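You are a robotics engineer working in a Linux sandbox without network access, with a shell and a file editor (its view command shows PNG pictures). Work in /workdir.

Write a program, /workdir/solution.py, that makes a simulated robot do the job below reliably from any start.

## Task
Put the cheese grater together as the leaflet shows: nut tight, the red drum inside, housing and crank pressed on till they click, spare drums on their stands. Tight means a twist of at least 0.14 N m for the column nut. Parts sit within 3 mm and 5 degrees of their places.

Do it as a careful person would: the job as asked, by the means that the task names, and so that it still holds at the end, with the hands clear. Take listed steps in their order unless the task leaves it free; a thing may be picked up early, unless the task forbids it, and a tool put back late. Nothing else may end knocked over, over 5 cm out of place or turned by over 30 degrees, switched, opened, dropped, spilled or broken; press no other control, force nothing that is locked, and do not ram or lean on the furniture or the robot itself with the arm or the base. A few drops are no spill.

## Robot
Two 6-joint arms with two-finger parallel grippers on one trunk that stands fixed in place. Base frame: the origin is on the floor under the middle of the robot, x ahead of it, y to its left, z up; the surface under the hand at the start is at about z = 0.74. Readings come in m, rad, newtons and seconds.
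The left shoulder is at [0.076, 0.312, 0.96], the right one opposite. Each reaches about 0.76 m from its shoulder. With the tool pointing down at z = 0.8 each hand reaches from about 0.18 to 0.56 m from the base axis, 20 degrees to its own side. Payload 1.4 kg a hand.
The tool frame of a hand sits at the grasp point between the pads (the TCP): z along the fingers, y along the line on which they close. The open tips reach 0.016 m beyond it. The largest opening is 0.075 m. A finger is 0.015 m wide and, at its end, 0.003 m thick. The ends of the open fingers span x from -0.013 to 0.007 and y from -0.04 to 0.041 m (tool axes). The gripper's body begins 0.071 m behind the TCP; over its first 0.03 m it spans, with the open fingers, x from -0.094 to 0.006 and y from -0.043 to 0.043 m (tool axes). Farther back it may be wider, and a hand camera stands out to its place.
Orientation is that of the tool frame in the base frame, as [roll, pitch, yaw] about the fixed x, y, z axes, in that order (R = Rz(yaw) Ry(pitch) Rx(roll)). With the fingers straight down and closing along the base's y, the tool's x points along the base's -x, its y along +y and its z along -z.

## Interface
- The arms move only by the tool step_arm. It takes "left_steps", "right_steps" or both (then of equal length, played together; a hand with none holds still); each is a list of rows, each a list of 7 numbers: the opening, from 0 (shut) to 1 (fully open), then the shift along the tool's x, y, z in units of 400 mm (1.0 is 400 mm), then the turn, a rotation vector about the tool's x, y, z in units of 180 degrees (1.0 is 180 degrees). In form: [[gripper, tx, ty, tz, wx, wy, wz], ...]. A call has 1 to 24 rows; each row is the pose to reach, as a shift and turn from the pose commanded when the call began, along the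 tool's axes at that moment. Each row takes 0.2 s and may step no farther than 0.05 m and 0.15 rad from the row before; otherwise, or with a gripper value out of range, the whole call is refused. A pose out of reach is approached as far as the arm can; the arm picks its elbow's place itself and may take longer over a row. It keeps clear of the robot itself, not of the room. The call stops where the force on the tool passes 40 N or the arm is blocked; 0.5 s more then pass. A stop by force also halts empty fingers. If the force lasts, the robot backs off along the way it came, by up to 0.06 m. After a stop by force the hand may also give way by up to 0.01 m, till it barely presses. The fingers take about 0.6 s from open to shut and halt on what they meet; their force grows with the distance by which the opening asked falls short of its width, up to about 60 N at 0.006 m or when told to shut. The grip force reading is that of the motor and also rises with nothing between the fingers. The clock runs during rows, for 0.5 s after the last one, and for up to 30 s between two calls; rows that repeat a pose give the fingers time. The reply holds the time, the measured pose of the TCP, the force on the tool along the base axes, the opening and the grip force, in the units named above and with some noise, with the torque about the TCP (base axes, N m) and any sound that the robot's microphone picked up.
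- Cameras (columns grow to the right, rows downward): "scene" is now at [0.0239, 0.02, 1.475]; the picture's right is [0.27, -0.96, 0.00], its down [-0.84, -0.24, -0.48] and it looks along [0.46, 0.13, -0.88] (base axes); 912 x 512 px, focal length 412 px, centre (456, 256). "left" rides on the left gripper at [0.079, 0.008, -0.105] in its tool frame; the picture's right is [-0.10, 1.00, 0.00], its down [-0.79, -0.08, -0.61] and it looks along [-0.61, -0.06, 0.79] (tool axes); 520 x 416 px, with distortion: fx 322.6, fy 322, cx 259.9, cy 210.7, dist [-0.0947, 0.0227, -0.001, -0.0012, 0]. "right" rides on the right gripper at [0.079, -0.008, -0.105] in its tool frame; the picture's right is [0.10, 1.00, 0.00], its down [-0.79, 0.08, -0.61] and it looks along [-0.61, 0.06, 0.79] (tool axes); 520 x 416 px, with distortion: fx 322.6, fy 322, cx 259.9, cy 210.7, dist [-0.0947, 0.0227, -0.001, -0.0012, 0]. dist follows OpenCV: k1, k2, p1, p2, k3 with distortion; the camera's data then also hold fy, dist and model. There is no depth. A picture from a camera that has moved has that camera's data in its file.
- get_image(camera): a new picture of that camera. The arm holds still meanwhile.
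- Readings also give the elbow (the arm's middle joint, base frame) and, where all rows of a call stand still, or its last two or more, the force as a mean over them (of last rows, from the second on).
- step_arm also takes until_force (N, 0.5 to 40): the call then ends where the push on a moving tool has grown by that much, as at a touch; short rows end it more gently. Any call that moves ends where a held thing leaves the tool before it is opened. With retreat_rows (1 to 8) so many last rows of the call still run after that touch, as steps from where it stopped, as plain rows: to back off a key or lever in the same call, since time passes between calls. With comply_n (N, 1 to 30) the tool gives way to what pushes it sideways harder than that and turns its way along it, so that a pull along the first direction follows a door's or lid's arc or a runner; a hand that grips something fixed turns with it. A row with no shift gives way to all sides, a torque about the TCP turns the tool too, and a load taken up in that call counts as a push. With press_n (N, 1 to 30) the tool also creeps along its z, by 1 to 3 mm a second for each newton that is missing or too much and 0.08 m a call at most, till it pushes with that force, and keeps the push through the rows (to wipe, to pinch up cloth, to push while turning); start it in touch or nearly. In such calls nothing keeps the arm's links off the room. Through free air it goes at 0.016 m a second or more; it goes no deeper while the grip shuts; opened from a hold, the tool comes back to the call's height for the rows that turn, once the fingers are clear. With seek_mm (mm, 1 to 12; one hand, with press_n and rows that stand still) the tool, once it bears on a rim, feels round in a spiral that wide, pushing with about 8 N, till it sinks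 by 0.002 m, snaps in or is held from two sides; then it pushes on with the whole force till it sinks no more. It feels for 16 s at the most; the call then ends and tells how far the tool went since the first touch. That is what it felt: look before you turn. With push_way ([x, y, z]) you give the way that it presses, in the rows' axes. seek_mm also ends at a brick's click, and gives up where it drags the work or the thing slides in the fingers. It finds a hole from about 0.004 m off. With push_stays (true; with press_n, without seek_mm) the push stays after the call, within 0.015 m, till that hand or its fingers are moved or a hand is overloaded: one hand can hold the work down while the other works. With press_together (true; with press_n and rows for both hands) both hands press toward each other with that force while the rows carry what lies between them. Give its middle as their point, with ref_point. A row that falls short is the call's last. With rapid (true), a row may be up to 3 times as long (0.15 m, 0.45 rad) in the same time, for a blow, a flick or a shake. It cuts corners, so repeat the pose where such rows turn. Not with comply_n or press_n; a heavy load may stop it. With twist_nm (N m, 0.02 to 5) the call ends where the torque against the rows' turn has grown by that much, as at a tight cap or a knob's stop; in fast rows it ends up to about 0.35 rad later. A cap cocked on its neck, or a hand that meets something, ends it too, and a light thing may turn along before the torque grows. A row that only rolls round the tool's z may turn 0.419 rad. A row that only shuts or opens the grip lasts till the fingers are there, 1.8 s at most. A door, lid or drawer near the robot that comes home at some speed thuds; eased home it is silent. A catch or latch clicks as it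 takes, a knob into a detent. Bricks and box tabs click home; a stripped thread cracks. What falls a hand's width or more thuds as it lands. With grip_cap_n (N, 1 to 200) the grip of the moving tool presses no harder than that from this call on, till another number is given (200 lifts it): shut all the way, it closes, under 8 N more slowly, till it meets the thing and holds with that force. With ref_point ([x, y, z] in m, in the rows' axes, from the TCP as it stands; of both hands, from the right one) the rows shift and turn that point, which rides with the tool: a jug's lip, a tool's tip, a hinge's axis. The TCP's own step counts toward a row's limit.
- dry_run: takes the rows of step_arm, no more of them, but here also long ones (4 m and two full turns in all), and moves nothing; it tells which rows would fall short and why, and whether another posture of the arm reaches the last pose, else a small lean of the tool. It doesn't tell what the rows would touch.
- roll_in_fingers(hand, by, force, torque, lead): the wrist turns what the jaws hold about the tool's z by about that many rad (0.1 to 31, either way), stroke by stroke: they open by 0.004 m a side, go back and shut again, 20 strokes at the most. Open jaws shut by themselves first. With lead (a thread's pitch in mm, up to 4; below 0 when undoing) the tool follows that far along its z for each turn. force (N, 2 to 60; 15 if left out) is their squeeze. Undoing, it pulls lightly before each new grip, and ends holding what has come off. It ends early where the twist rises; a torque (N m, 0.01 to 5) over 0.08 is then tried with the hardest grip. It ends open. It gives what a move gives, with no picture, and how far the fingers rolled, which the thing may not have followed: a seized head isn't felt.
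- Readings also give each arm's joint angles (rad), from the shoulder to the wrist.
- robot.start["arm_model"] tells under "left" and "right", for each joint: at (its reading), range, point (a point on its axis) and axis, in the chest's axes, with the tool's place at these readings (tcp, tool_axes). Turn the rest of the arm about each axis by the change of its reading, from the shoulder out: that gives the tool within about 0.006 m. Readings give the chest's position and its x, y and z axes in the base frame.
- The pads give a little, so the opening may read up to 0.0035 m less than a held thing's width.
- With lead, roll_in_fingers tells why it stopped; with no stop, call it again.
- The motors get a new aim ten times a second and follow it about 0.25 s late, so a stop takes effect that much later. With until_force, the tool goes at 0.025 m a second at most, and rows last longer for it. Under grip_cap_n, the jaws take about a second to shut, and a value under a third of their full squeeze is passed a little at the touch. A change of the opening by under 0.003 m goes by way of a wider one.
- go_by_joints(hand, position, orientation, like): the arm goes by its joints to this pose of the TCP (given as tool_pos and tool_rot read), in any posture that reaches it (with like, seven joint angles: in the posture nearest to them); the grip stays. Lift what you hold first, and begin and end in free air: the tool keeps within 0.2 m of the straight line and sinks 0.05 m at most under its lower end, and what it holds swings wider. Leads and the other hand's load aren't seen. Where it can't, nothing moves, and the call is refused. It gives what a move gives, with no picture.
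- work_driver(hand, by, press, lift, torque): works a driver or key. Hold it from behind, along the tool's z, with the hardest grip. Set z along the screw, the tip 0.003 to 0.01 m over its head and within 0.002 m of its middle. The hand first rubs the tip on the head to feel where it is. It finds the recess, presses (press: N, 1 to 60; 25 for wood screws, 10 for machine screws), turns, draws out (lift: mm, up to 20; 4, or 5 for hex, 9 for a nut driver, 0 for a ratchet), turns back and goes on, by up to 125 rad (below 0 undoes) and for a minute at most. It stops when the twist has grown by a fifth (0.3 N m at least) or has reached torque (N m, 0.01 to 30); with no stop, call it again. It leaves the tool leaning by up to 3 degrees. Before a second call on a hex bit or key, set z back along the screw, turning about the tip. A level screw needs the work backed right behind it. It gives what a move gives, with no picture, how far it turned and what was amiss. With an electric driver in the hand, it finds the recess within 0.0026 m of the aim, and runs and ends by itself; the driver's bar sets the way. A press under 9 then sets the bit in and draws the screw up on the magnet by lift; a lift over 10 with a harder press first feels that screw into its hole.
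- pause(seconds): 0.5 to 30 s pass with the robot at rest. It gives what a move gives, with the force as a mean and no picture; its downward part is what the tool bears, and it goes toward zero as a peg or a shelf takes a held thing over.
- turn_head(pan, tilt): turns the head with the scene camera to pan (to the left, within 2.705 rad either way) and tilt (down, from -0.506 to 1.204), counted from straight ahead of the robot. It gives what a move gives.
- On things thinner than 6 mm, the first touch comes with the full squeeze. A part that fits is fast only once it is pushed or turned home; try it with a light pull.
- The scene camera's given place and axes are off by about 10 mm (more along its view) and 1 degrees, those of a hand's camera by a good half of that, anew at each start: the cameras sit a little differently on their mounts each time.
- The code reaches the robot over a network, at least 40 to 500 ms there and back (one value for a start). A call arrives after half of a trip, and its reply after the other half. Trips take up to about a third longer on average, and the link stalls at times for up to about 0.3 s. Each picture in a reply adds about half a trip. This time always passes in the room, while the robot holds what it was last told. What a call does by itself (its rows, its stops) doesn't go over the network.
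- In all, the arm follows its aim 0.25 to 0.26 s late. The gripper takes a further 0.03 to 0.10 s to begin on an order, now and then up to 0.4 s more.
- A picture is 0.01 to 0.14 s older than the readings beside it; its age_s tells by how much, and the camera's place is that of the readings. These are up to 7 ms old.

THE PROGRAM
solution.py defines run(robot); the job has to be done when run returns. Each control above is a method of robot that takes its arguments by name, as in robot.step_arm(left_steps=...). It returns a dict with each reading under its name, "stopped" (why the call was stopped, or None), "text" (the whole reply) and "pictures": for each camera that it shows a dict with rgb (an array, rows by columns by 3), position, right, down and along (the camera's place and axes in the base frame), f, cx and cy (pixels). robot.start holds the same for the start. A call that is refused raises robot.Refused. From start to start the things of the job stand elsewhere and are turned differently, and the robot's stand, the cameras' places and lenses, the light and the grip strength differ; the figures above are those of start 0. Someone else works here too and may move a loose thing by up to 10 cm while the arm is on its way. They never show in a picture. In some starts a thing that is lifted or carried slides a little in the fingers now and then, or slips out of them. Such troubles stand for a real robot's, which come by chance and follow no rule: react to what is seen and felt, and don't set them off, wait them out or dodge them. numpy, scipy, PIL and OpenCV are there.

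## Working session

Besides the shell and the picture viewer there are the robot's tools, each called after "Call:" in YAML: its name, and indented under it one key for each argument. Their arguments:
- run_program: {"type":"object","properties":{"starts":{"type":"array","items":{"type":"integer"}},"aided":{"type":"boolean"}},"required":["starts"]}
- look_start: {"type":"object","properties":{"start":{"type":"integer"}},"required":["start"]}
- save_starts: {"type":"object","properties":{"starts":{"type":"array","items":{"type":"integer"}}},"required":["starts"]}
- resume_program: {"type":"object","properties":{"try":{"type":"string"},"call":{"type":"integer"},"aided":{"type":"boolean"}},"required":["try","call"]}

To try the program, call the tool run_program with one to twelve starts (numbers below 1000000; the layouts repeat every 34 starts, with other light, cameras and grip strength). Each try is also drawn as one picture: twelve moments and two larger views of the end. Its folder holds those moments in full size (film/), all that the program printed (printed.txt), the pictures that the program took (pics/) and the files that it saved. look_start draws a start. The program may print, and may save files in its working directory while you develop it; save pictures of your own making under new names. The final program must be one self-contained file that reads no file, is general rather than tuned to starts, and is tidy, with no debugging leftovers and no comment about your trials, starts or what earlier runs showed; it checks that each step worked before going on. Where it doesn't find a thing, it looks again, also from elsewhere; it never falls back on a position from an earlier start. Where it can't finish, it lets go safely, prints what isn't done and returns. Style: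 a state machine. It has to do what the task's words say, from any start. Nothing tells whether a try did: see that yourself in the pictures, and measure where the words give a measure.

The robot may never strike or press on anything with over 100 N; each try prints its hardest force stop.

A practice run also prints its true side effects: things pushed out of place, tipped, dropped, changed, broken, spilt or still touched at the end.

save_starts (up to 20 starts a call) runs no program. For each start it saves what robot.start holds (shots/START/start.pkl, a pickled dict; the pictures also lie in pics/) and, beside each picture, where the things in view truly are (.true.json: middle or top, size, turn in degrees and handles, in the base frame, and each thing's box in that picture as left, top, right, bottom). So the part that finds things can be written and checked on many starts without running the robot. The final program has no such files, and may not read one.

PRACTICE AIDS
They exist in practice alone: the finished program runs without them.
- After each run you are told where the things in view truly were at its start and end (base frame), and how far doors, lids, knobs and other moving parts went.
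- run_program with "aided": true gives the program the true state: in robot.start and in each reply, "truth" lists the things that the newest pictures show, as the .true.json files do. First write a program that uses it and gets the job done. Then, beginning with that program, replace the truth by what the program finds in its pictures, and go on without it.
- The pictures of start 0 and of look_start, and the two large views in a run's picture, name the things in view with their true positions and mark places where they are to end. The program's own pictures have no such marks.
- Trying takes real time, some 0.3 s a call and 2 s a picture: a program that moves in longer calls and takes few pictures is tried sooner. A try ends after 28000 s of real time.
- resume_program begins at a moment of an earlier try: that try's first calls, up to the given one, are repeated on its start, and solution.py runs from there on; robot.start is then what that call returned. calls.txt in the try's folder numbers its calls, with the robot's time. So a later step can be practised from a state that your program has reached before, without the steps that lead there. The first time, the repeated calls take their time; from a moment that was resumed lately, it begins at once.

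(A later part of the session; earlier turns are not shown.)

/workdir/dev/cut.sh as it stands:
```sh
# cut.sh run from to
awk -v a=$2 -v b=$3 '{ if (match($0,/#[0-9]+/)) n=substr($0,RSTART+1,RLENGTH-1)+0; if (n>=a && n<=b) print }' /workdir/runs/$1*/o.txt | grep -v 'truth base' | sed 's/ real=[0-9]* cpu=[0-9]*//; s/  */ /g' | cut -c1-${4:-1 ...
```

View /workdir/v/a.png

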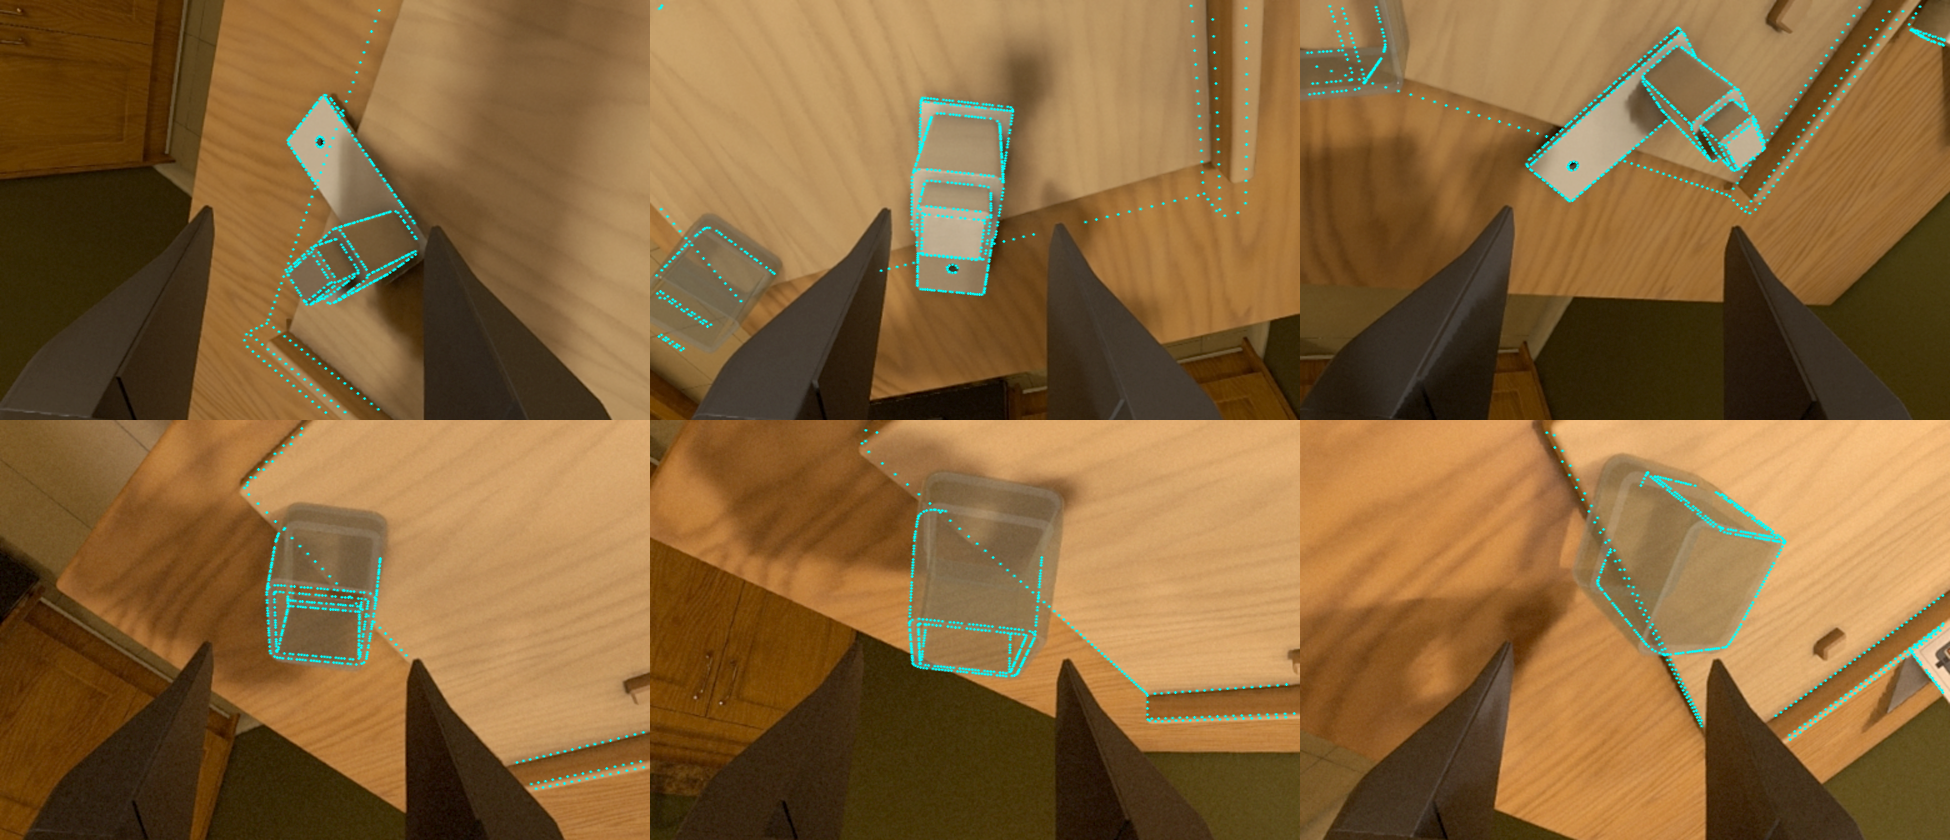

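```bash
cd /workdir; bash dev/cut.sh 031_start40 299 330 118 | grep -v pic;  bash dev/cut.sh 031_start52 337 363 118| grep -v pic; bash dev/cut.sh 031_start87 335 362 118| grep -v pic
```

```text
 pusher True q0.56 n400 s7 d[-0.5 -0.8 -1.7 1.6 -0.7 -0.3] err [-4.6 3.7 1.3] tilt 1.3/1
== #300 t=706 fit pusher
 pusher True q0.64 n399 s5 d[-0.3 0.4 -0.3 -1.8 -0.5 -0.3] err [-6.5 4.7 2.3] tilt 1.9/1
 > to 49 #304 h 56.5 [-0.9 -0.2 56.5] [-0.4 -0.6 -0.1] F [2.7, -2.2, 3.9] w 0.0205
 > to 49 #306 h 56.6 [-0.8 0.7 56.6] [-0.4 -0.6 -0.1] F [3.3, -1.9, 1.9] w 0.0205
 pusher True q0.61 n399 s5 d[ 0.2 1.1 1.5 -1.6 0.2 -0. ] err [-4.7 3.7 1.5] tilt 1.3/1
 pusher True q0.55 n225 s18 d[ 0.4 -1.1 1.3 -0.1 0.3 0.9] err [-4.5 3.2 1. ] tilt 0.5/1
 > to 49 #311 h 50.3 [ 0.8 0.3 50.3] [ 0.1 0.1 -0.2] F [3.3, -1.8, 1.4] w 0.0205
 > to 38 #312 h 39.6 [ 0.1 -0. 39.6] [-0. -0.1 0. ] F [4.1, -2.2, 2.4] w 0.0205
 > to 28 #313 h 30.5 [ 0.3 0.7 30.5] [-0.2 -0.3 0.1] F [4.5, -2.1, 1.6] w 0.0205
 > to 19 #314 h 20.4 [ 0.1 -0.3 20.4] [-0. -0.1 0. ] F [1.7, -0.9, 0.0] w 0.0205
 > to 8 #315 h 15.0 [ 0. 0.1 15. ] [-0.4 -0.5 0.1] F [3.4, -1.1, 3.3] w 0.0205
 > to 3 #316 h 10.6 [-0.3 -0.3 10.6] [-0.1 -0.4 -0.2] F [2.9, -0.7, 3.8] w 0.0205
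 > to 19 #317 h 11.8 [-0. 0.6 11.8] [ 0.4 0.5 -0.1] F [-4.0, 2.2, -5.4] w 0.0205
 > to 3 #318 h 9.2 [0.1 0.7 9.2] [-0.2 -0.4 -0.2] F [3.3, -1.4, 2.1] w 0.0205
 > to -3 #319 h 5.1 [-0.2 -0.2 5.1] [-0.3 -0.6 -0.2] F [2.4, -1.7, 2.1] w 0.0205
 > to 13 #320 h 5.8 [-0.6 0.6 5.8] [ 0.5 0.7 -0.1] F [-4.8, 2.6, -5.1] w 0.0205
 > to -3 #321 h 4.5 [-0.3 0.9 4.5] [-0.1 -0.3 -0.1] F [3.1, -2.2, 1.6] w 0.0205
 > to 13 #322 h 4.8 [-0.8 0.8 4.8] [ 0.5 0.9 -0.1] F [-4.6, 3.2, -5.5] w 0.0205
 pusher True q0.50 n332 s17 d[-0.5 -0.9 -2.2 2.2 -0.7 -0.3] err [-5.9 4.6 1.8] tilt 2.9/2
 pusher True q0.44 n191 s38 d[-1.5 -2. -0.6 0.2 0.2 -0.4] err [-4.6 3.2 1.1] tilt 2.5/2
 > to -3 #326 h 0.7 [-1.6 0.6 0.7] [ 0.1 0.2 -0.1] F [3.6, -2.2, 2.8] w 0.0205
== #328 t=749 verify pusher
 pusher True q0.52 n308 s2 d[ 0.3 -0.2 -2. 1.2 -1.1 1.1] err [-5.9 3. 1.3] tilt 1.7/0
 misfit 2.4 mm 2.0 deg in base [ 52.6 -37.3 163.2]
 truth pusher [0.466, 0.057, 0.955] -88.0 0
== #329 t=749 choose pusher
== #330 t=749 inspect cup
 pusher True q0.66 n278 s2 d[ 0. -0.1 -0.6 0.1 -0.5 -0.1] err [-6. -8.3 0. ] tilt 1.3/1
== #338 t=784 fit pusher
 pusher True q0.65 n278 s1 d[ 0. 0. 0. -0.2 -0.1 -0. ] err [-5.6 -8.5 -0.7] tilt 1.1/1
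 > to 49 #343 h 50.7 [ 1.4 -0.3 50.7] [-0.4 -0.6 0.2] F [0.1, -0.4, 0.9] w 0.0204
 > to 39 #344 h 41.4 [-0.2 -0.5 41.4] [-0.2 0.1 -0. ] F [-0.2, -0.6, 2.3] w 0.0204
 > to 29 #345 h 35.5 [ 0.9 -0.4 35.5] [-0.5 -0.4 0.2] F [-0.1, -0.3, 3.3] w 0.0204
 > to 23 #346 h 29.8 [ 0.2 -1.1 29.8] [-0.5 -0.6 0. ] F [-0.5, -0.3, 2.9] w 0.0204
 > to 18 #347 h 19.9 [ 0.4 0.4 19.9] [-0.2 -0.2 -0.1] F [0.1, -2.8, 1.7] w 0.0204
 > to 8 #348 h 13.3 [ 0.1 -0.6 13.3] [-0.1 -0.2 -0.2] F [-1.1, 0.9, 3.5] w 0.0204
 > to 1 #349 h 6.4 [-0.2 -0.9 6.4] [-0.4 -0.3 -0.1] F [-0.9, 0.9, 1.8] w 0.0204
 > to -4 #350 h 4.1 [ 0.6 -0.3 4.1] [-0.5 -0.4 0.1] F [-1.1, 1.0, 2.7] w 0.0204
 > to 10 #351 h 9.1 [0.6 0.4 9.1] [-0.2 -0. 0.1] F [0.8, 0.2, -1.1] w 0.0204
 > to -4 #352 h 3.2 [ 0.5 -0.7 3.2] [-0.5 -0.6 0.1] F [-1.0, -0.2, 2.8] w 0.0204
 > to 10 #353 h 9.2 [-0.4 0.6 9.2] [0. 0.3 0.1] F [-0.9, 0.2, -2.9] w 0.0204
 pusher True q0.63 n276 s3 d[ 0.1 0.4 -1. 0.8 -0.4 -0. ] err [-4.7 -7.1 -1.4] tilt 1.6/2
 pusher True q0.60 n176 s24 d[-0.8 1.9 0.5 -0.2 -0.1 0.1] err [-3.2 -7.4 -0. ] tilt 1.6/2
 > to -4 #357 h 1.6 [ 0.1 -1.1 1.6] [-0.3 -0.5 -0. ] F [-0.8, -0.1, 2.0] w 0.0204
== #359 t=818 verify pusher
 pusher False q0.57 n289 s10 d[-0.7 -0.3 -3.9 -1.2 -2.1 -0.4] err [-2.8 -7.5 2. ] tilt 0.7/0
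 pusher True q0.69 n197 s2 d[-1.5 0.6 -0.8 -0.9 -0.4 0.1] err [-3.8 -6.4 1.7] tilt 1.2/0
 misfit 2.1 mm 1.4 deg in base [ 54.3 -34.6 163.6]
 truth pusher [0.514, -0.093, 0.955] 88.0 0
== #362 t=823 choose pusher
== #363 t=823 inspect cup
 cup True q0.73 n305 s2 d[ 0.6 0.3 1.5 0.2 -0.1 0.4] err [-1.3 7.9 0.8] tilt 0.3/0
 cup True q0.72 n306 s2 d[-0.3 -0. -0.7 0.1 -0.2 -0.2] err [-0.7 7.8 0.7] tilt 0.2/0
== #338 t=742 fit cup
 cup True q0.66 n306 s1 d[-0.2 -0.1 -0.1 0. -0.1 -0.1] err [-0.7 7.9 0.6] tilt 0.2/0
 > to -4 #341 h 2.4 [ 0.5 -1.2 2.4] [-0.1 -0.2 0.1] F [-1.4, 2.0, 4.5] w 0.0554
 > to -4 #344 h 4.3 [ 1.8 -2.2 4.3] [-0.6 -0.4 -0. ] F [-2.4, 2.6, 4.6] w 0.0554
 cup True q0.67 n310 s1 d[ 0. -0.1 -0.1 0.2 -0.2 0. ] err [-0.1 8.5 1. ] tilt 0.1/0
 board False q0.80 n144 s51 d[-0.1 0.1 -0.2 -0. 0.1 -0.1] 
 housing False q0.50 n122 s53 d[ 0.2 -1.2 0.4 -0.1 0.1 -0. ] err [0.5 8.7 1.8] tilt 0.3/0
 cup True q0.78 n155 s2 d[-0.5 -0.3 -0.3 0.1 0. -0.2] err [-0.9 8.3 0.4] tilt 0.2/0
 > to -4 #350 h 4.4 [ 3.5 -3.3 4.4] [-0.7 -0.7 0. ] F [-0.2, -1.1, 5.1] w 0.0554
 > to -4 #354 h 4.4 [ 3. -3.8 4.4] [-0.5 -0.4 0.2] F [0.1, 1.5, 3.8] w 0.0554
 cup True q0.70 n310 s1 d[-0. -0.1 -0.3 0.2 -0.2 0.1] err [-1. 8.4 0.2] tilt 0.3/0
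 > to -4 #359 h 0.5 [-0.7 -0.7 0.5] [-0.1 0.1 -0.1] F [1.3, 0.6, 4.0] w 0.0554
== #361 t=773 verify cup
 cup True q0.82 n295 s1 d[ 0.9 0.6 -0.4 -0.4 -0.2 -0.3] err [-0.4 7.4 0.6] tilt 0.6/0
 misfit 1.1 mm 0.6 deg in base [-23.4 -35.2 15. ]
 truth cup [0.417, -0.064, 0.792] -63.0 0
== #362 t=773 choose cup
== #362 t=773 review 
```

```bash
cd /workdir; wc src/*.py; ls dev; ls runs | tail -20
```

```text
   189    902   6610 src/a_math.py
   133    932   7016 src/b_shape.py
   160   1145   8257 src/c_view.py
   160   1405   9253 src/d_kit.py
   167    821   6799 src/e_belief.py
   134    813   6767 src/f_track.py
    99    706   5263 src/g_body.py
   309   1976  16700 src/h_world.py
   332   2150  17534 src/i_plan.py
   158    906   7529 src/j_move.py
   105    588   5234 src/k_eyes.py
   333   1717  15776 src/l_skill.py
   201    821   8703 src/m_job.py
  2480  14882 121441 total
c1.py
c3.py
c4.py
c5.py
c6.py
cut.sh
e1.py
e2.py
e3.py
e4.py
e5.py
e6.py
ed.py
fake.py
fr.py
geo.py
k0.py
leaf.pkl
leaf.py
lib.py
mk.py
mont.py
replay.py
sfm.py
show.py
six.py
st.py
sum.py
sum.sh
t1.py
t10.py
t11.py
t12.py
t13.py
t14.py
t15.py
t16.py
t2.py
t3.py
t4.py
t5.py
t6.py
t7.py
t8.py
t9.py
tab.py
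tail.py
x0.py
x1.py
x2.py
024_start44
024_start55
024_start64
025_start39
025_start47
025_start49
025_start53
026_start53
027_start53
028_start53
029_start53
030_start53
031_start34
031_start36
031_start40
031_start43
031_start52
031_start61
031_start73
031_start87
```

```bash
cd /workdir; cat src/d_kit.py src/b_shape.py src/c_view.py
```

```text
# ----------------------------------------------------------------------------
# The kit: shapes in mm, each in its own axes with z up from its underside
# ----------------------------------------------------------------------------

TABLE = 0.74
ALONG_X = rot(EY * np.pi / 2)
ON_X, ON_Y, ANY = (0, 180), (90, 270), range(0, 360, 15)


class Grip:
    """A place for the pads, the headings of the line on which they close, and the width there.

    depth is how far from the fingertips the place lies; headings count about the z of `axes`.
    A grip that is not `firm` serves to move a part on the board, but not to fit it.
    """

    def __init__(self, at, headings, width, depth, cost=0.0, axes=None, firm=True):
        self.T, self.headings, self.firm = pose(np.array(at) * MM, axes), headings, firm
        self.width, self.depth, self.cost = width * MM, depth * MM, cost

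    def hand(self, heading, lean, flip):
        R = rot(EZ * (heading - 90) * DEG) @ rot(EY * (180 - lean) * DEG) @ rot(EZ * np.pi * flip)
        return self.T @ pose(R=R) @ pose([0.2 * self.depth, 0, self.depth - 16 * MM])


class Kind:
    """A shape: its mesh, its solids, its symmetry about z and the ways it can lie.

    fold is 0 for a round shape. A rest is the direction, in the shape's axes, that points down.
    """

    def __init__(self, surfaces, solids, fold=1, rests=(), grips=(), spacing=1.5, unpainted=(0, 0), lean_step=10):
        self.mesh = Mesh(surfaces, spacing * MM)
        pts, normals = self.mesh.skin(700)
        painted = (pts[:, 2] <= unpainted[0] * MM) | (pts[:, 2] >= unpainted[1] * MM)
        self.paint = pts[painted][:260], normals[painted][:260]
        self.solids, self.fold, self.grips, self.lean_step = solids, fold, grips, lean_step
        self.hull = np.vstack([solid.samples() for solid in solids])
        self.rests = [frame_z(-unit(down)).T for down in rests]

    def ways_to_lie(self, step=20):
        """Every rest, turned about the vertical in steps as far as that makes a difference."""
        for R in self.rests:
            sweep = {0: 1, 1: 360, 2: 180}[self.fold] if abs(R[2, 2]) > 0.99 else 360
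            yield from (rot(EZ * yaw * DEG) @ R for yaw in range(0, sweep, step))

    def laid(self, R, xy, floor):
        """The pose, turned by R, that has its middle over xy and its lowest point on the floor."""
        return pose([*(xy[:2] - (R @ self.mesh.middle)[:2]), floor - (self.mesh.vertices @ R[2]).min()], R)


def stand_at(x):
    return lathe([(22.3, 14), (22, 14), (22, 20.4), (18.9, 23.5), (0, 23.5)], (x, 44.3, 0))


BOARD = Kind(
    [block(430, 165, 1, 0, 12), block(430, 5.8, 1, 12, 35.3, (0, 159, 0))],
    [Solid(430, 165, 0, 0, 12), Solid(430, 6, 0, 0, 38, (0, 159, 0))],
    rests=[-EZ], spacing=6)
BASE = Kind(
    [loft([(130, 80, 20, 2), (130, 80, 20, 12.2), (128.2, 78.2, 18.2, 14), (0, 0, 0, 14)]),
     stand_at(-96), stand_at(-26),
     lathe([(25, 14), (29, 14), (29, 17.3), (27, 17.3), (25, 14)], (-24, -35, 0)),
     loft([(22.4, 61.4, 1, 14), (26, 65, 3, 14), (26, 65, 3, 18), (24, 63, 1, 18), (22.4, 61.4, 1, 14)], (55, 6, 0)),
     lathe([(2.9, 14), (2.9, 32), (0, 32)], (55, 47, 0), sides=12)],
    [Solid(130, 80, 20, 0, 14), rod(22, 0, 24, (-96, 44.3, 0)), rod(22, 0, 24, (-26, 44.3, 0)),
     rod(29, 0, 18, (-24, -35, 0)), Solid(26, 65, 3, 0, 18, (55, 6, 0)), rod(3, 0, 32, (55, 47, 0))],
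    rests=[-EZ])
COLUMN = Kind(
    [block(22, 61.1, 0.3, 0, 5.6), lathe([(3.7, 5.6), (3.4, 5.6), (3.4, 0)], (0, 41, 0), sides=16),
     loft([(17.3, 15.3, 4, 5.6), (17, 15, 4, 5.6), (17, 15, 4, 65.3), (12.5, 10.5, 2, 65.3), (12.5, 10.5, 2, 83.2),
           (10.5, 8.5, 1, 85.2), (0, 0, 0, 85.2)], (0, -41.3, 0))],
    [Solid(22, 61, 0, 0, 6), Solid(17, 15, 4, 0, 66, (0, -41, 0)), Solid(12.5, 10.5, 2, 0, 86, (0, -41, 0))],
    rests=[-EZ, (1, 0, 0.083), (-1, 0, 0.083), (0, -1, 0.083), (0, 0.652, 0.758)],
    grips=[Grip((0, -41, 52), ON_X, 34, 14), Grip((0, -41, 52), ON_Y, 30, 14)])
NUT = Kind(
    [lathe([(0, 0), (13.9, 0), (13.9, 16.1), (0, 18)])],
    [rod(14, 0, 18)],
    fold=0, rests=[-EZ, EX], grips=[Grip((0, 0, 11), range(0, 360, 5), 28, 6)], lean_step=5)
DRUM = Kind(
    [lathe([(0, 70.5), (23, 70.5), (23, 0), (29.1, 0), (29.1, 8.7), (26, 8.7), (26, 21.5), (26, 60), (26, 70.5),
            (23.5, 74.6), (0, 74.6)]),
     lathe([(8.2, 74.6), (7.9, 74.6), (7.9, 82.9), (5.4, 82.9), (5.4, 97.6), (0, 97.6)], sides=16)],
    [rod(29, 0, 9), rod(26, 0, 75), rod(8, 0, 99)],
    fold=0, rests=[-EZ, (1, 0, 0.05)], unpainted=(20, 62),
    grips=[Grip((0, 0, 56), ANY, 52, 12), Grip((0, 0, 4), ANY, 58, 6, 0.5)])
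SHAFT = Kind(
    [lathe([(5.77, 83.5), (5.77, 97.6), (0, 97.6)], R=rot(EZ * np.pi / 6), sides=6)], [rod(6, 83, 99)], spacing=0.5)
HOUSING = Kind(
    [lathe([(28.2, -36.9), (30.5, -36.9), (30.5, 36.9), (8, 36.9), (8, 34), (28.2, 34), (28.2, -36.9)],
           (0, 0, 50.7), ALONG_X),
     loft([(25.1, 22.2, 4.5, 71), (25.1, 22.2, 4.5, 96), (21.8, 18.9, 2, 96), (21.8, 18.9, 2, 73)], (-2.6, 0, 0)),
     loft([(14, 12.5, 2, 20), (14, 12.5, 2, 0), (17, 15.4, 3, 0), (17, 15.4, 3, 24.7)], (-2.6, 0, 0))],
    [rod(30.5, -37, 37, (0, 0, 51), ALONG_X), Solid(25, 22, 4, 51, 98, (-2.5, 0, 0)),
     Solid(17, 15, 3, 0, 51, (-2.5, 0, 0))],
    rests=[-EZ, EZ, EX, -EX, (0, 0.956, -0.292), (0, -0.956, -0.292), (0, 0.983, 0.182), (0, -0.983, 0.182)],
    grips=[Grip((-2.5, 0, 87), ON_Y, 44, 11), Grip((-2.5, 0, 94), ON_X, 50, 7, 0.3),
           Grip((-2.5, 0, 51), ON_Y, 61, 12, 0.4), Grip((-27, 0, 51), ANY, 61, 8, 0.6, ALONG_X.T, firm=False)])
CRANK = Kind(
    [lathe([(0, 0), (11, 0), (11, 21), (0, 21)], sides=24), block(27.5, 6.5, 1, 15.5, 21, (27.5, 0, 0)),
     lathe([(0, 14.5), (11, 14.5), (11, 52.6), (7.5, 56), (0, 56)], (55, 0, 0), sides=24)],
    [rod(11, 0, 21), Solid(27.5, 6.5, 0, 15, 21, (27.5, 0, 0)), rod(11, 14.5, 56, (55, 0, 0))],
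    rests=[-EY, EY],
    grips=[Grip((25, 0, 18.2), ON_X, 5.5, 5, axes=ALONG_X), Grip((55, 0, 38), ANY, 22, 7, firm=False)])
CHUTE = Kind(
    [loft([(25.4, 22.3, 4, 0), (28.7, 25.9, 7.8, 0), (28.7, 25.9, 7.8, 10)]),
     loft([(28.7, 25.9, 7.8, 10), (25.2, 22.2, 4.5, 54.1), (21.7, 18.7, 1.3, 54.1), (21.7, 18.7, 1.3, 11),
           (25.4, 22.3, 4, 11), (25.4, 22.3, 4, 0), (26, 23, 4, 0)])],
    [Solid(29, 26, 7, 0, 14), Solid(27, 24, 5, 0, 55)],
    fold=2, rests=[-EZ, EZ, (1, 0, 0.075), (0, 1, 0.075)],
    grips=[Grip((0, 0, 38), ON_X, 55, 12), Grip((0, 0, 38), ON_Y, 49, 12)])
PUSHER = Kind(
    [loft([(0, 0, 0, 0), (20, 17.9, 1.5, 0), (20, 17.9, 1.5, 60.3)]), block(25, 22.4, 3.5, 60.3, 63.1),
     lathe([(11.4, 63.1), (11.1, 63.1), (11.1, 80.1), (8.9, 82.3), (0, 82.3)], sides=24)],
    [Solid(20, 18, 1, 0, 61), Solid(25.5, 22.5, 3, 60, 64), rod(11, 0, 83)],
    fold=2, rests=[-EZ, (1, 0, -0.083), (0, 1, -0.075)],
    grips=[Grip((0, 0, 76), ANY, 22, 7), Grip((0, 0, 40), ON_X, 40, 10, 0.3), Grip((0, 0, 40), ON_Y, 36, 10, 0.3)])
CUP = Kind(
    [lathe([(0, 0), (23.9, 0), (28.5, 51.3), (24.8, 51.3), (20.2, 4.7), (0, 4.7)])],
    [rod(25.5, 0, 52), rod(27, 17, 52), rod(28.5, 35, 52)],
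    fold=0, rests=[-EZ, EZ, (1, 0, -0.088)], grips=[Grip((0, 0, 45), ANY, 57, 11)])
LEAN = rot(-EX * 30 * DEG)
LEAFLET = Kind([block(210, 1, 0.5, 0, 305, R=LEAN)], [Solid(220, 50, 0, 0, 315, (0, 45, -26), LEAN)],
               rests=[-EZ], spacing=6)

# A colour is log(red / green) and log(green / blue) beside the board's, and their deviations.
PALE, CLEAR, DARK, GREY = "pale", "clear", "dark", (-0.21, -0.39, 0.09, 0.13)
PURPLE, GREEN, BLUE = (0.17, -0.78, 0.18, 0.35), (-0.62, 0.3, 0.25, 0.35), (-0.58, -0.85, 0.3, 0.4)
RED, ORANGE, YELLOW = (0.98, 0.1, 0.35, 0.28), (0.5, 0.65, 0.15, 0.35), (0.12, 1.3, 0.12, 0.55)


class Step:
    """One step of the leaflet. Places are in mm in the base's axes: x to the right, y away, z up.

    The part goes on its support along `way` and may touch it over the last `stroke` of that way.
    It is brought to `hover` before that, and the hand lets go of it `short` of its seat.
    A part that clicks has to be pressed over the last `catch`. Only some `hands` can fit it.
    """

    def __init__(self, kind, colour, support, seat, stroke, way=-EZ, turn=None, hover=12, short=0, catch=0,
                 hands=HANDS):
        self.kind, self.colour, self.support, self.hands = kind, colour, support, hands
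        self.seat, self.way = pose(np.array(seat) * MM, turn), way
        self.stroke, self.hover, self.short, self.catch = stroke * MM, hover * MM, short * MM, catch * MM


KIT = {
    "column": Step(COLUMN, PALE, "base", (55, 6, 14), 18),
    "nut": Step(NUT, PURPLE, "base", (55, 47, 20), 12, short=6.5),
    "green drum": Step(DRUM, GREEN, "base", (-96, 44.3, 14.8), 10),
    "blue drum": Step(DRUM, BLUE, "base", (-26, 44.3, 14.8), 10),
    "housing": Step(HOUSING, PALE, "column", (57.6, -35.2, 80), 20, catch=5),
    "red drum": Step(DRUM, RED, "housing", (11.3, -35.2, 131), 66, EX, ALONG_X, hover=34, short=7, hands=["left"]),
    "crank": Step(CRANK, DARK, "housing", (95.5, -35.2, 131), 15, -EX, ALONG_X, catch=4, hands=["right"]),
    "chute": Step(CHUTE, CLEAR, "housing", (55, -35.2, 165.5), 10),
    "pusher": Step(PUSHER, ORANGE, "housing", (55, -35.2, 160), 61),
    "cup": Step(CUP, YELLOW, "base", (-24, -35, 14), 4),
}


# ----------------------------------------------------------------------------
# Meshes and the edges that they show
# ----------------------------------------------------------------------------

def lathe(profile, at=(0, 0, 0), R=None, sides=32):
    """Rings of a turned surface; profile rows are (radius, height) in mm, solid on their left."""
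    a = (np.arange(sides) + 0.5) * 2 * np.pi / sides
    rings = [np.column_stack([r * np.cos(a), r * np.sin(a), np.full(sides, z)]) for r, z in profile]
    return apply(pose(at, R), np.array(rings)) * MM, "sharp" if sides <= 8 else "round"


def loft(profile, at=(0, 0, 0), R=None):
    """Rings of a surface with rounded corners; rows are (half x, half y, corner radius, height)."""
    a = np.concatenate([(k + np.linspace(0, 1, 5)) * np.pi / 2 for k in range(4)])
    sx, sy = np.repeat([1, -1, -1, 1], 5), np.repeat([1, 1, -1, -1], 5)
    rings = [np.column_stack([sx * (hx - r) + r * np.cos(a), sy * (hy - r) + r * np.sin(a), np.full(20, z)])
             for hx, hy, r, z in profile]
    return apply(pose(at, R), np.array(rings)) * MM, "boxy"


def block(hx, hy, r, z0, z1, at=(0, 0, 0), R=None):
    return loft([(0, 0, 0, z0), (hx, hy, r, z0), (hx, hy, r, z1), (0, 0, 0, z1)], at, R)


class Mesh:
    """Triangles of a thing, and points along every edge of it that can show in a picture."""

    def __init__(self, surfaces, spacing=1.5 * MM):
        self.spacing = spacing
        vertices, triangles, edges = [], [], []
        for rings, kind in surfaces:
            n_rings, n = rings.shape[:2]
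            index = sum(map(len, vertices)) + np.arange(n_rings * n).reshape(n_rings, n)
            vertices.append(rings.reshape(-1, 3))
            after, index_after = np.roll(rings, -1, 1), np.roll(index, -1, 1)
            normal = unit(np.cross(after[1:] - rings[:-1], rings[1:] - after[:-1]) / MM ** 2)
            triangles.append(np.stack([index[:-1], index_after[:-1], index_after[1:]], -1).reshape(-1, 3))
            triangles.append(np.stack([index[:-1], index_after[1:], index[1:]], -1).reshape(-1, 3))
            closed = np.allclose(rings[0], rings[-1])
            for i in range(n_rings - 1):
                for k in range(n):
                    here = normal[i, k]
                    if i or closed:
                        below = normal[i - 1, k]
                        edges.append((index[i, k], index_after[i, k], here, below, here, below))
                    flanks = (np.zeros(3), np.zeros(3))
                    if kind == "sharp":
                        flanks = (here, normal[i, k - 1])
                    elif kind == "boxy" and k % 5 == 2 and norm(rings[i, k + 2] - rings[i, k - 2]) < 8 * MM:
                        flanks = (normal[i, k + 2], normal[i, k - 3])
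                    if here @ normal[i, k - 1] < 0.9999:
                        edges.append((index[i, k], index[i + 1, k], here, normal[i, k - 1], *flanks))
        self.vertices = v = np.vstack(vertices)
        t = np.vstack(triangles)
        self.triangles = t[np.linalg.norm(np.cross(v[t[:, 1]] - v[t[:, 0]], v[t[:, 2]] - v[t[:, 0]]), axis=1) > 1e-8]
        self.middle = (v.min(0) + v.max(0)) / 2
        self.radius = np.linalg.norm(v - self.middle, axis=1).max()
        a, b = np.array([e[:2] for e in edges]).T
        length = np.linalg.norm(v[b] - v[a], axis=1)
        run = np.cumsum(length)
        along = np.arange(spacing / 2, run[-1], spacing)
        e = np.searchsorted(run, along)
        self.ends, self.share = (a[e], b[e]), (1 - (run[e] - along) / length[e])[:, None]
        self.points = v[a[e]] + (v[b[e]] - v[a[e]]) * self.share
        self.tangents = unit(v[b[e]] - v[a[e]])
        self.flanks = np.array([edge[2:] for edge in edges], np.float32)[e]
        self.rank = (np.arange(len(e)) * 0.6180339887) % 1

    def skin(self, count):
        """Points strewn evenly over the surface, and its normals there."""
        rng = np.random.default_rng(0)
        corners = self.vertices[self.triangles]
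        normals = np.cross(corners[:, 1] - corners[:, 0], corners[:, 2] - corners[:, 0])
        area = np.linalg.norm(normals, axis=1)
        i = rng.choice(len(area), count, p=area / area.sum())
        return np.einsum("nk,nkj->nj", rng.dirichlet(np.ones(3), count), corners[i]), normals[i] / area[i, None]

    def outline(self, eye, spacing):
        """Edge points that face an eye (own axes), and which of them lie on a silhouette."""
        i = np.flatnonzero(self.rank < self.spacing / spacing)
        facing = np.einsum("nkj,nj->nk", self.flanks[i], unit(eye - self.points[i]))
        rim = facing[:, 0] * facing[:, 1] < 0
        keep = rim | (facing[:, 2:].min(1) > 0.05)
        return i[keep], rim[keep]

    def hides(self, T, pts, slack=0.8 * MM):
        """Which points (camera axes) lie behind this mesh, placed at T in the camera's axes."""
        hidden = np.zeros(len(pts), bool)
        middle, rays = apply(T, self.middle), unit(pts)
        far = np.linalg.norm(pts, axis=1)
        near = np.flatnonzero((middle @ middle - (rays @ middle) ** 2 < self.radius ** 2)
                              & (far > norm(middle) - self.radius))
        if not len(near):
            return hidden
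        a, b, c = apply(T, self.vertices)[self.triangles.T]
        bc = np.cross(b, c)
        det = (a * bc).sum(1)
        front = det < -1e-12
        a, b, c, det = a[front], b[front], c[front], det[front, None]
        probe = (pts[near] - slack * rays[near]).T.astype(np.float32)
        u, v, w = ((m / det).astype(np.float32) @ probe for m in (bc[front], np.cross(c, a), np.cross(a, b)))
        hidden[near] = ((u >= 0) & (v >= 0) & (w >= 0) & (u + v + w > 1)).any(0)
        return hidden


class Solid:
    """A prism with rounded corners, for clearances; sizes are given in mm."""

    def __init__(self, hx, hy, r, z0, z1, at=(0, 0, 0), R=None):
        self.T = pose(np.array(at) * MM, R) @ pose([0, 0, (z0 + z1) / 2 * MM])
        self.half, self.r = np.array([hx - r, hy - r, (z1 - z0) / 2]) * MM, r * MM

    def samples(self):
        """Points on the rims of the prism and round its waist."""
        a = (np.arange(12) + 0.5) * np.pi / 6
        ring = np.column_stack([np.cos(a), np.sin(a)])
        ring = self.r * ring + np.clip(1.5 * ring, -1, 1) * self.half[:2]
        return apply(self.T, [(*xy, z * self.half[2]) for z in (-1, 0, 1) for xy in ring])

    def beside(self, pts):
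        """Signed distance of points, given in the prism's own axes, from its outline in plan."""
        x, y = np.abs(pts[..., 0]) - self.half[0], np.abs(pts[..., 1]) - self.half[1]
        return np.sqrt(np.maximum(x, 0) ** 2 + np.maximum(y, 0) ** 2) + np.minimum(np.maximum(x, y), 0) - self.r

    def distance(self, pts):
        flat, z = self.beside(pts), np.abs(pts[..., 2]) - self.half[2]
        return np.sqrt(np.maximum(flat, 0) ** 2 + np.maximum(z, 0) ** 2) + np.minimum(np.maximum(flat, z), 0)


def rod(r, z0, z1, at=(0, 0, 0), R=None):
    return Solid(r, r, r, z0, z1, at, R)


# ----------------------------------------------------------------------------
# Pictures
# ----------------------------------------------------------------------------

def sample(image, uv):
    uv = np.asarray(uv, np.float32)
    flat = uv if uv.ndim == 3 else uv[None]
    out = cv2.remap(image, flat[..., 0], flat[..., 1], cv2.INTER_LINEAR, borderMode=cv2.BORDER_REPLICATE)
    return out if uv.ndim == 3 else out[0]


class View:
    """A picture with its lens, and its brightness and colour on a log scale."""

    def __init__(self, rgb, focal, centre, dist, camera):
        self.rgb, self.dist, self.camera = rgb, dist, camera
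        self.focal, self.centre = focal, centre
        self.size = np.array(rgb.shape[1::-1])
        self.maps, self.smaller = {}, {1: self}
        smooth = cv2.GaussianBlur(self.rgb.astype(np.float32), (0, 0), 0.6)
        r, g, b = np.log(smooth + 8).transpose(2, 0, 1)
        self.tone = np.dstack([0.35 * r + 0.45 * g + 0.2 * b, r - g, g - b])
        local = cv2.GaussianBlur(smooth, (0, 0), 3) + 16
        self.gain = 1 / np.linalg.norm(local, axis=2)
        hue = local * self.gain[..., None]
        slopes = (cv2.Scharr(smooth, cv2.CV_32F, *order, scale=1 / 32) for order in ((1, 0), (0, 1)))
        self.du, self.dv = (4 * d - 3 * hue * (d * hue).sum(2, keepdims=True) for d in slopes)

    @classmethod
    def of(cls, picture, camera, rows=None):
        focal = np.array([picture["f"], picture.get("fy", picture["f"])]) + camera.lens.error[0]
        centre = np.array([picture["cx"], picture["cy"]]) - 0.5 + camera.lens.error[1:]
        return cls(np.asarray(picture["rgb"])[:rows], focal, centre, picture.get("dist", [0] * 5), camera)

    def shrunk(self, n):
        if n not in self.smaller:
            w, h = self.size // n
            rgb = cv2.resize(self.rgb[:h * n, :w * n], (int(w), int(h)), interpolation=cv2.INTER_AREA)
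            self.smaller[n] = View(rgb, self.focal / n, (self.centre + 0.5) / n - 0.5, self.dist, self.camera)
        return self.smaller[n]

    @property
    def T(self):
        return self.camera.T

    def project(self, pts):
        """Pixels of points given in the camera's axes."""
        pts = np.asarray(pts)
        xy = np.clip(pts[..., :2] / np.maximum(pts[..., 2:], 1e-3), -3, 3)
        x, y = xy[..., 0], xy[..., 1]
        k1, k2, p1, p2, k3 = self.dist
        rr = x * x + y * y
        gain = 1 + rr * (k1 + rr * (k2 + rr * k3))
        return np.stack([x * gain + 2 * p1 * x * y + p2 * (rr + 2 * x * x),
                         y * gain + 2 * p2 * x * y + p1 * (rr + 2 * y * y)], -1) * self.focal + self.centre

    def rays(self, uv):
        """Directions, in the camera's axes and with z = 1, in which pixels look."""
        uv = np.asarray(uv, float)
        xy = (uv - self.centre) / self.focal
        one = np.ones(xy.shape[:-1] + (1,))
        for _ in range(5):
            xy = xy + (uv - self.project(np.concatenate([xy, one], -1))) / self.focal
        return np.concatenate([xy, one], -1)

    def pixel(self, pts):
        return self.project(apply(inv(self.T), pts))

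    def on_plane(self, uv, z):
        d = self.rays(uv) @ self.T[:3, :3].T
        return self.T[:3, 3] + d * ((z - self.T[2, 3]) / d[..., 2:])

    def shows(self, uv, border=4):
        return ((uv > border) & (uv < self.size - 1 - border)).all(-1)

    def colours(self):
        """Brightness, redness and yellowness beside those of the board."""
        return (self.tone - self.camera.cast.astype(np.float32)).transpose(2, 0, 1)

    def mask(self, z, test):
        """The pixels that look at points of a level plane which pass a test."""
        uv = np.stack(np.meshgrid(np.arange(1, self.size[0], 3), np.arange(1, self.size[1], 3)), -1)
        ok = test(self.on_plane(uv, z)) & (self.rays(uv) @ self.T[2, :3] * (z - self.T[2, 3]) > 0)
        return cv2.resize(ok.astype(np.uint8), self.rgb.shape[1::-1], interpolation=cv2.INTER_NEAREST)

    def edges_across(self, uv, normal, reach, count=4):
        """Offsets (pixels) and strengths of the clearest edges along short lines across a contour."""
        steps = np.arange(-reach - 3, reach + 3.1, 0.5)
        line = uv[:, None] + steps[None, :, None] * normal[:, None]
        tangent = normal[:, None, ::-1] * [1, -1]
        slope = sum(sample(self.du, line + s * tangent) * normal[:, None, :1]
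                    + sample(self.dv, line + s * tangent) * normal[:, None, 1:] for s in (-1.5, 0, 1.5)) / 3
        slope = np.linalg.norm(slope, axis=2)
        slope = (slope[:, :-2] + 2 * slope[:, 1:-1] + slope[:, 2:]) / 4
        before, here, after = slope[:, 4:-6], slope[:, 5:-5], slope[:, 6:-4]
        sharp = here - 0.8 * np.minimum(slope[:, :-10], slope[:, 10:])
        sharp = sharp * sample(self.gain, line[:, 6:-6])
        sharp = np.where((here >= before) & (here > after), np.maximum(sharp, 0), 0)
        best = np.argsort(-sharp, axis=1)[:, :count]
        before, here, after, sharp = (np.take_along_axis(m, best, 1) for m in (before, here, after, sharp))
        fine = 0.25 * (after - before) / np.maximum(2 * here - before - after, 1e-9)
        return steps[6:-6][best] + np.clip(fine, -0.25, 0.25), sharp ** 2 / (sharp ** 2 + 0.025 ** 2)

    def edge_maps(self, spread):
        """For eight directions, how clear an edge lies within a few pixels of each place."""
        if spread not in self.maps:
            uu, uv, vv = ((a * b).sum(2) for a, b in ((self.du, self.du), (self.du, self.dv), (self.dv, self.dv)))
            uu, uv, vv = (cv2.GaussianBlur(m, (0, 0), 0.6) for m in (uu, uv, vv))
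            slope = np.sqrt(np.hypot(uu - vv, 2 * uv))
            sharp = (slope - 0.8 * cv2.erode(slope, np.ones((5, 5), np.uint8))) * self.gain
            strength = sharp ** 2 / (sharp ** 2 + 0.035 ** 2)
            angle = 0.5 * np.arctan2(2 * uv, uu - vv)
            disc = cv2.getStructuringElement(cv2.MORPH_ELLIPSE, (2 * spread + 1,) * 2)
            maps = []
            for k in range(8):
                agree = np.cos(angle - np.float32(k * np.pi / 8)) ** 2
                agree = agree * agree
                m = cv2.GaussianBlur(cv2.dilate(strength * agree * agree * agree, disc), (0, 0), 0.4 + 0.4 * spread)
                maps.append(m - 0.5 * cv2.blur(m, (12 + 6 * spread + 1,) * 2))
            self.maps[spread] = np.array(maps, np.float32)
        return self.maps[spread]

    def match(self, uv, normal, shifts, spread=2, weight=None):
        """How well a contour lies on the picture's edges at each of some shifts."""
        way = np.round(np.arctan2(normal[:, 1], normal[:, 0]) * 8 / np.pi).astype(int) % 8
        at = np.round(uv).astype(np.int32)[None] + np.asarray(shifts, np.int32)[:, None]
        u, v = np.clip(at[..., 0], 0, self.size[0] - 1), np.clip(at[..., 1], 0, self.size[1] - 1)
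        found = self.edge_maps(spread)[way, v, u]
        found[(u != at[..., 0]) | (v != at[..., 1])] = 0.15
        return np.average(found, axis=1, weights=weight)


def square(reach, step):
    line = np.arange(-(reach // step), reach // step + 1) * step
    return np.stack(np.meshgrid(line, line), -1).reshape(-1, 2)


def rivals(uv, normal, pitch):
    """Offsets across a contour of the model edges beside each of its points, and their presence."""
    far, i = cKDTree(uv).query(uv, min(12, len(uv)), distance_upper_bound=9)
    found = np.isfinite(far)
    i = np.where(found, i, 0)
    d = uv[i] - uv[:, None]
    across = (d * normal[:, None]).sum(2)
    along = np.abs(d[..., 0] * normal[:, None, 1] - d[..., 1] * normal[:, None, 0])
    parallel = (normal[i] * normal[:, None]).sum(2) ** 2 > 0.8
    return across, found & parallel & (along < 0.9 * pitch) & (np.abs(across) > 0.3 + 0.1 * along)


def pull(offsets, strengths, beside, sigma):
    """How far the picture's edges draw each contour point, and how surely."""
    across, present = beside
    own = np.exp(-0.5 * (offsets / sigma) ** 2)
    nearest = np.where(present[:, None], (offsets[..., None] - across[:, None]) ** 2, 1e4).min(2)
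    mine = 1 / (1 + np.exp(np.clip((offsets ** 2 - nearest) / sigma ** 2, -30, 30)))
    w = strengths * own * mine
    total = w.sum(1)
    return (w * offsets).sum(1) / (total + 1e-9), total / ((strengths * own).sum(1) + 0.25)
```

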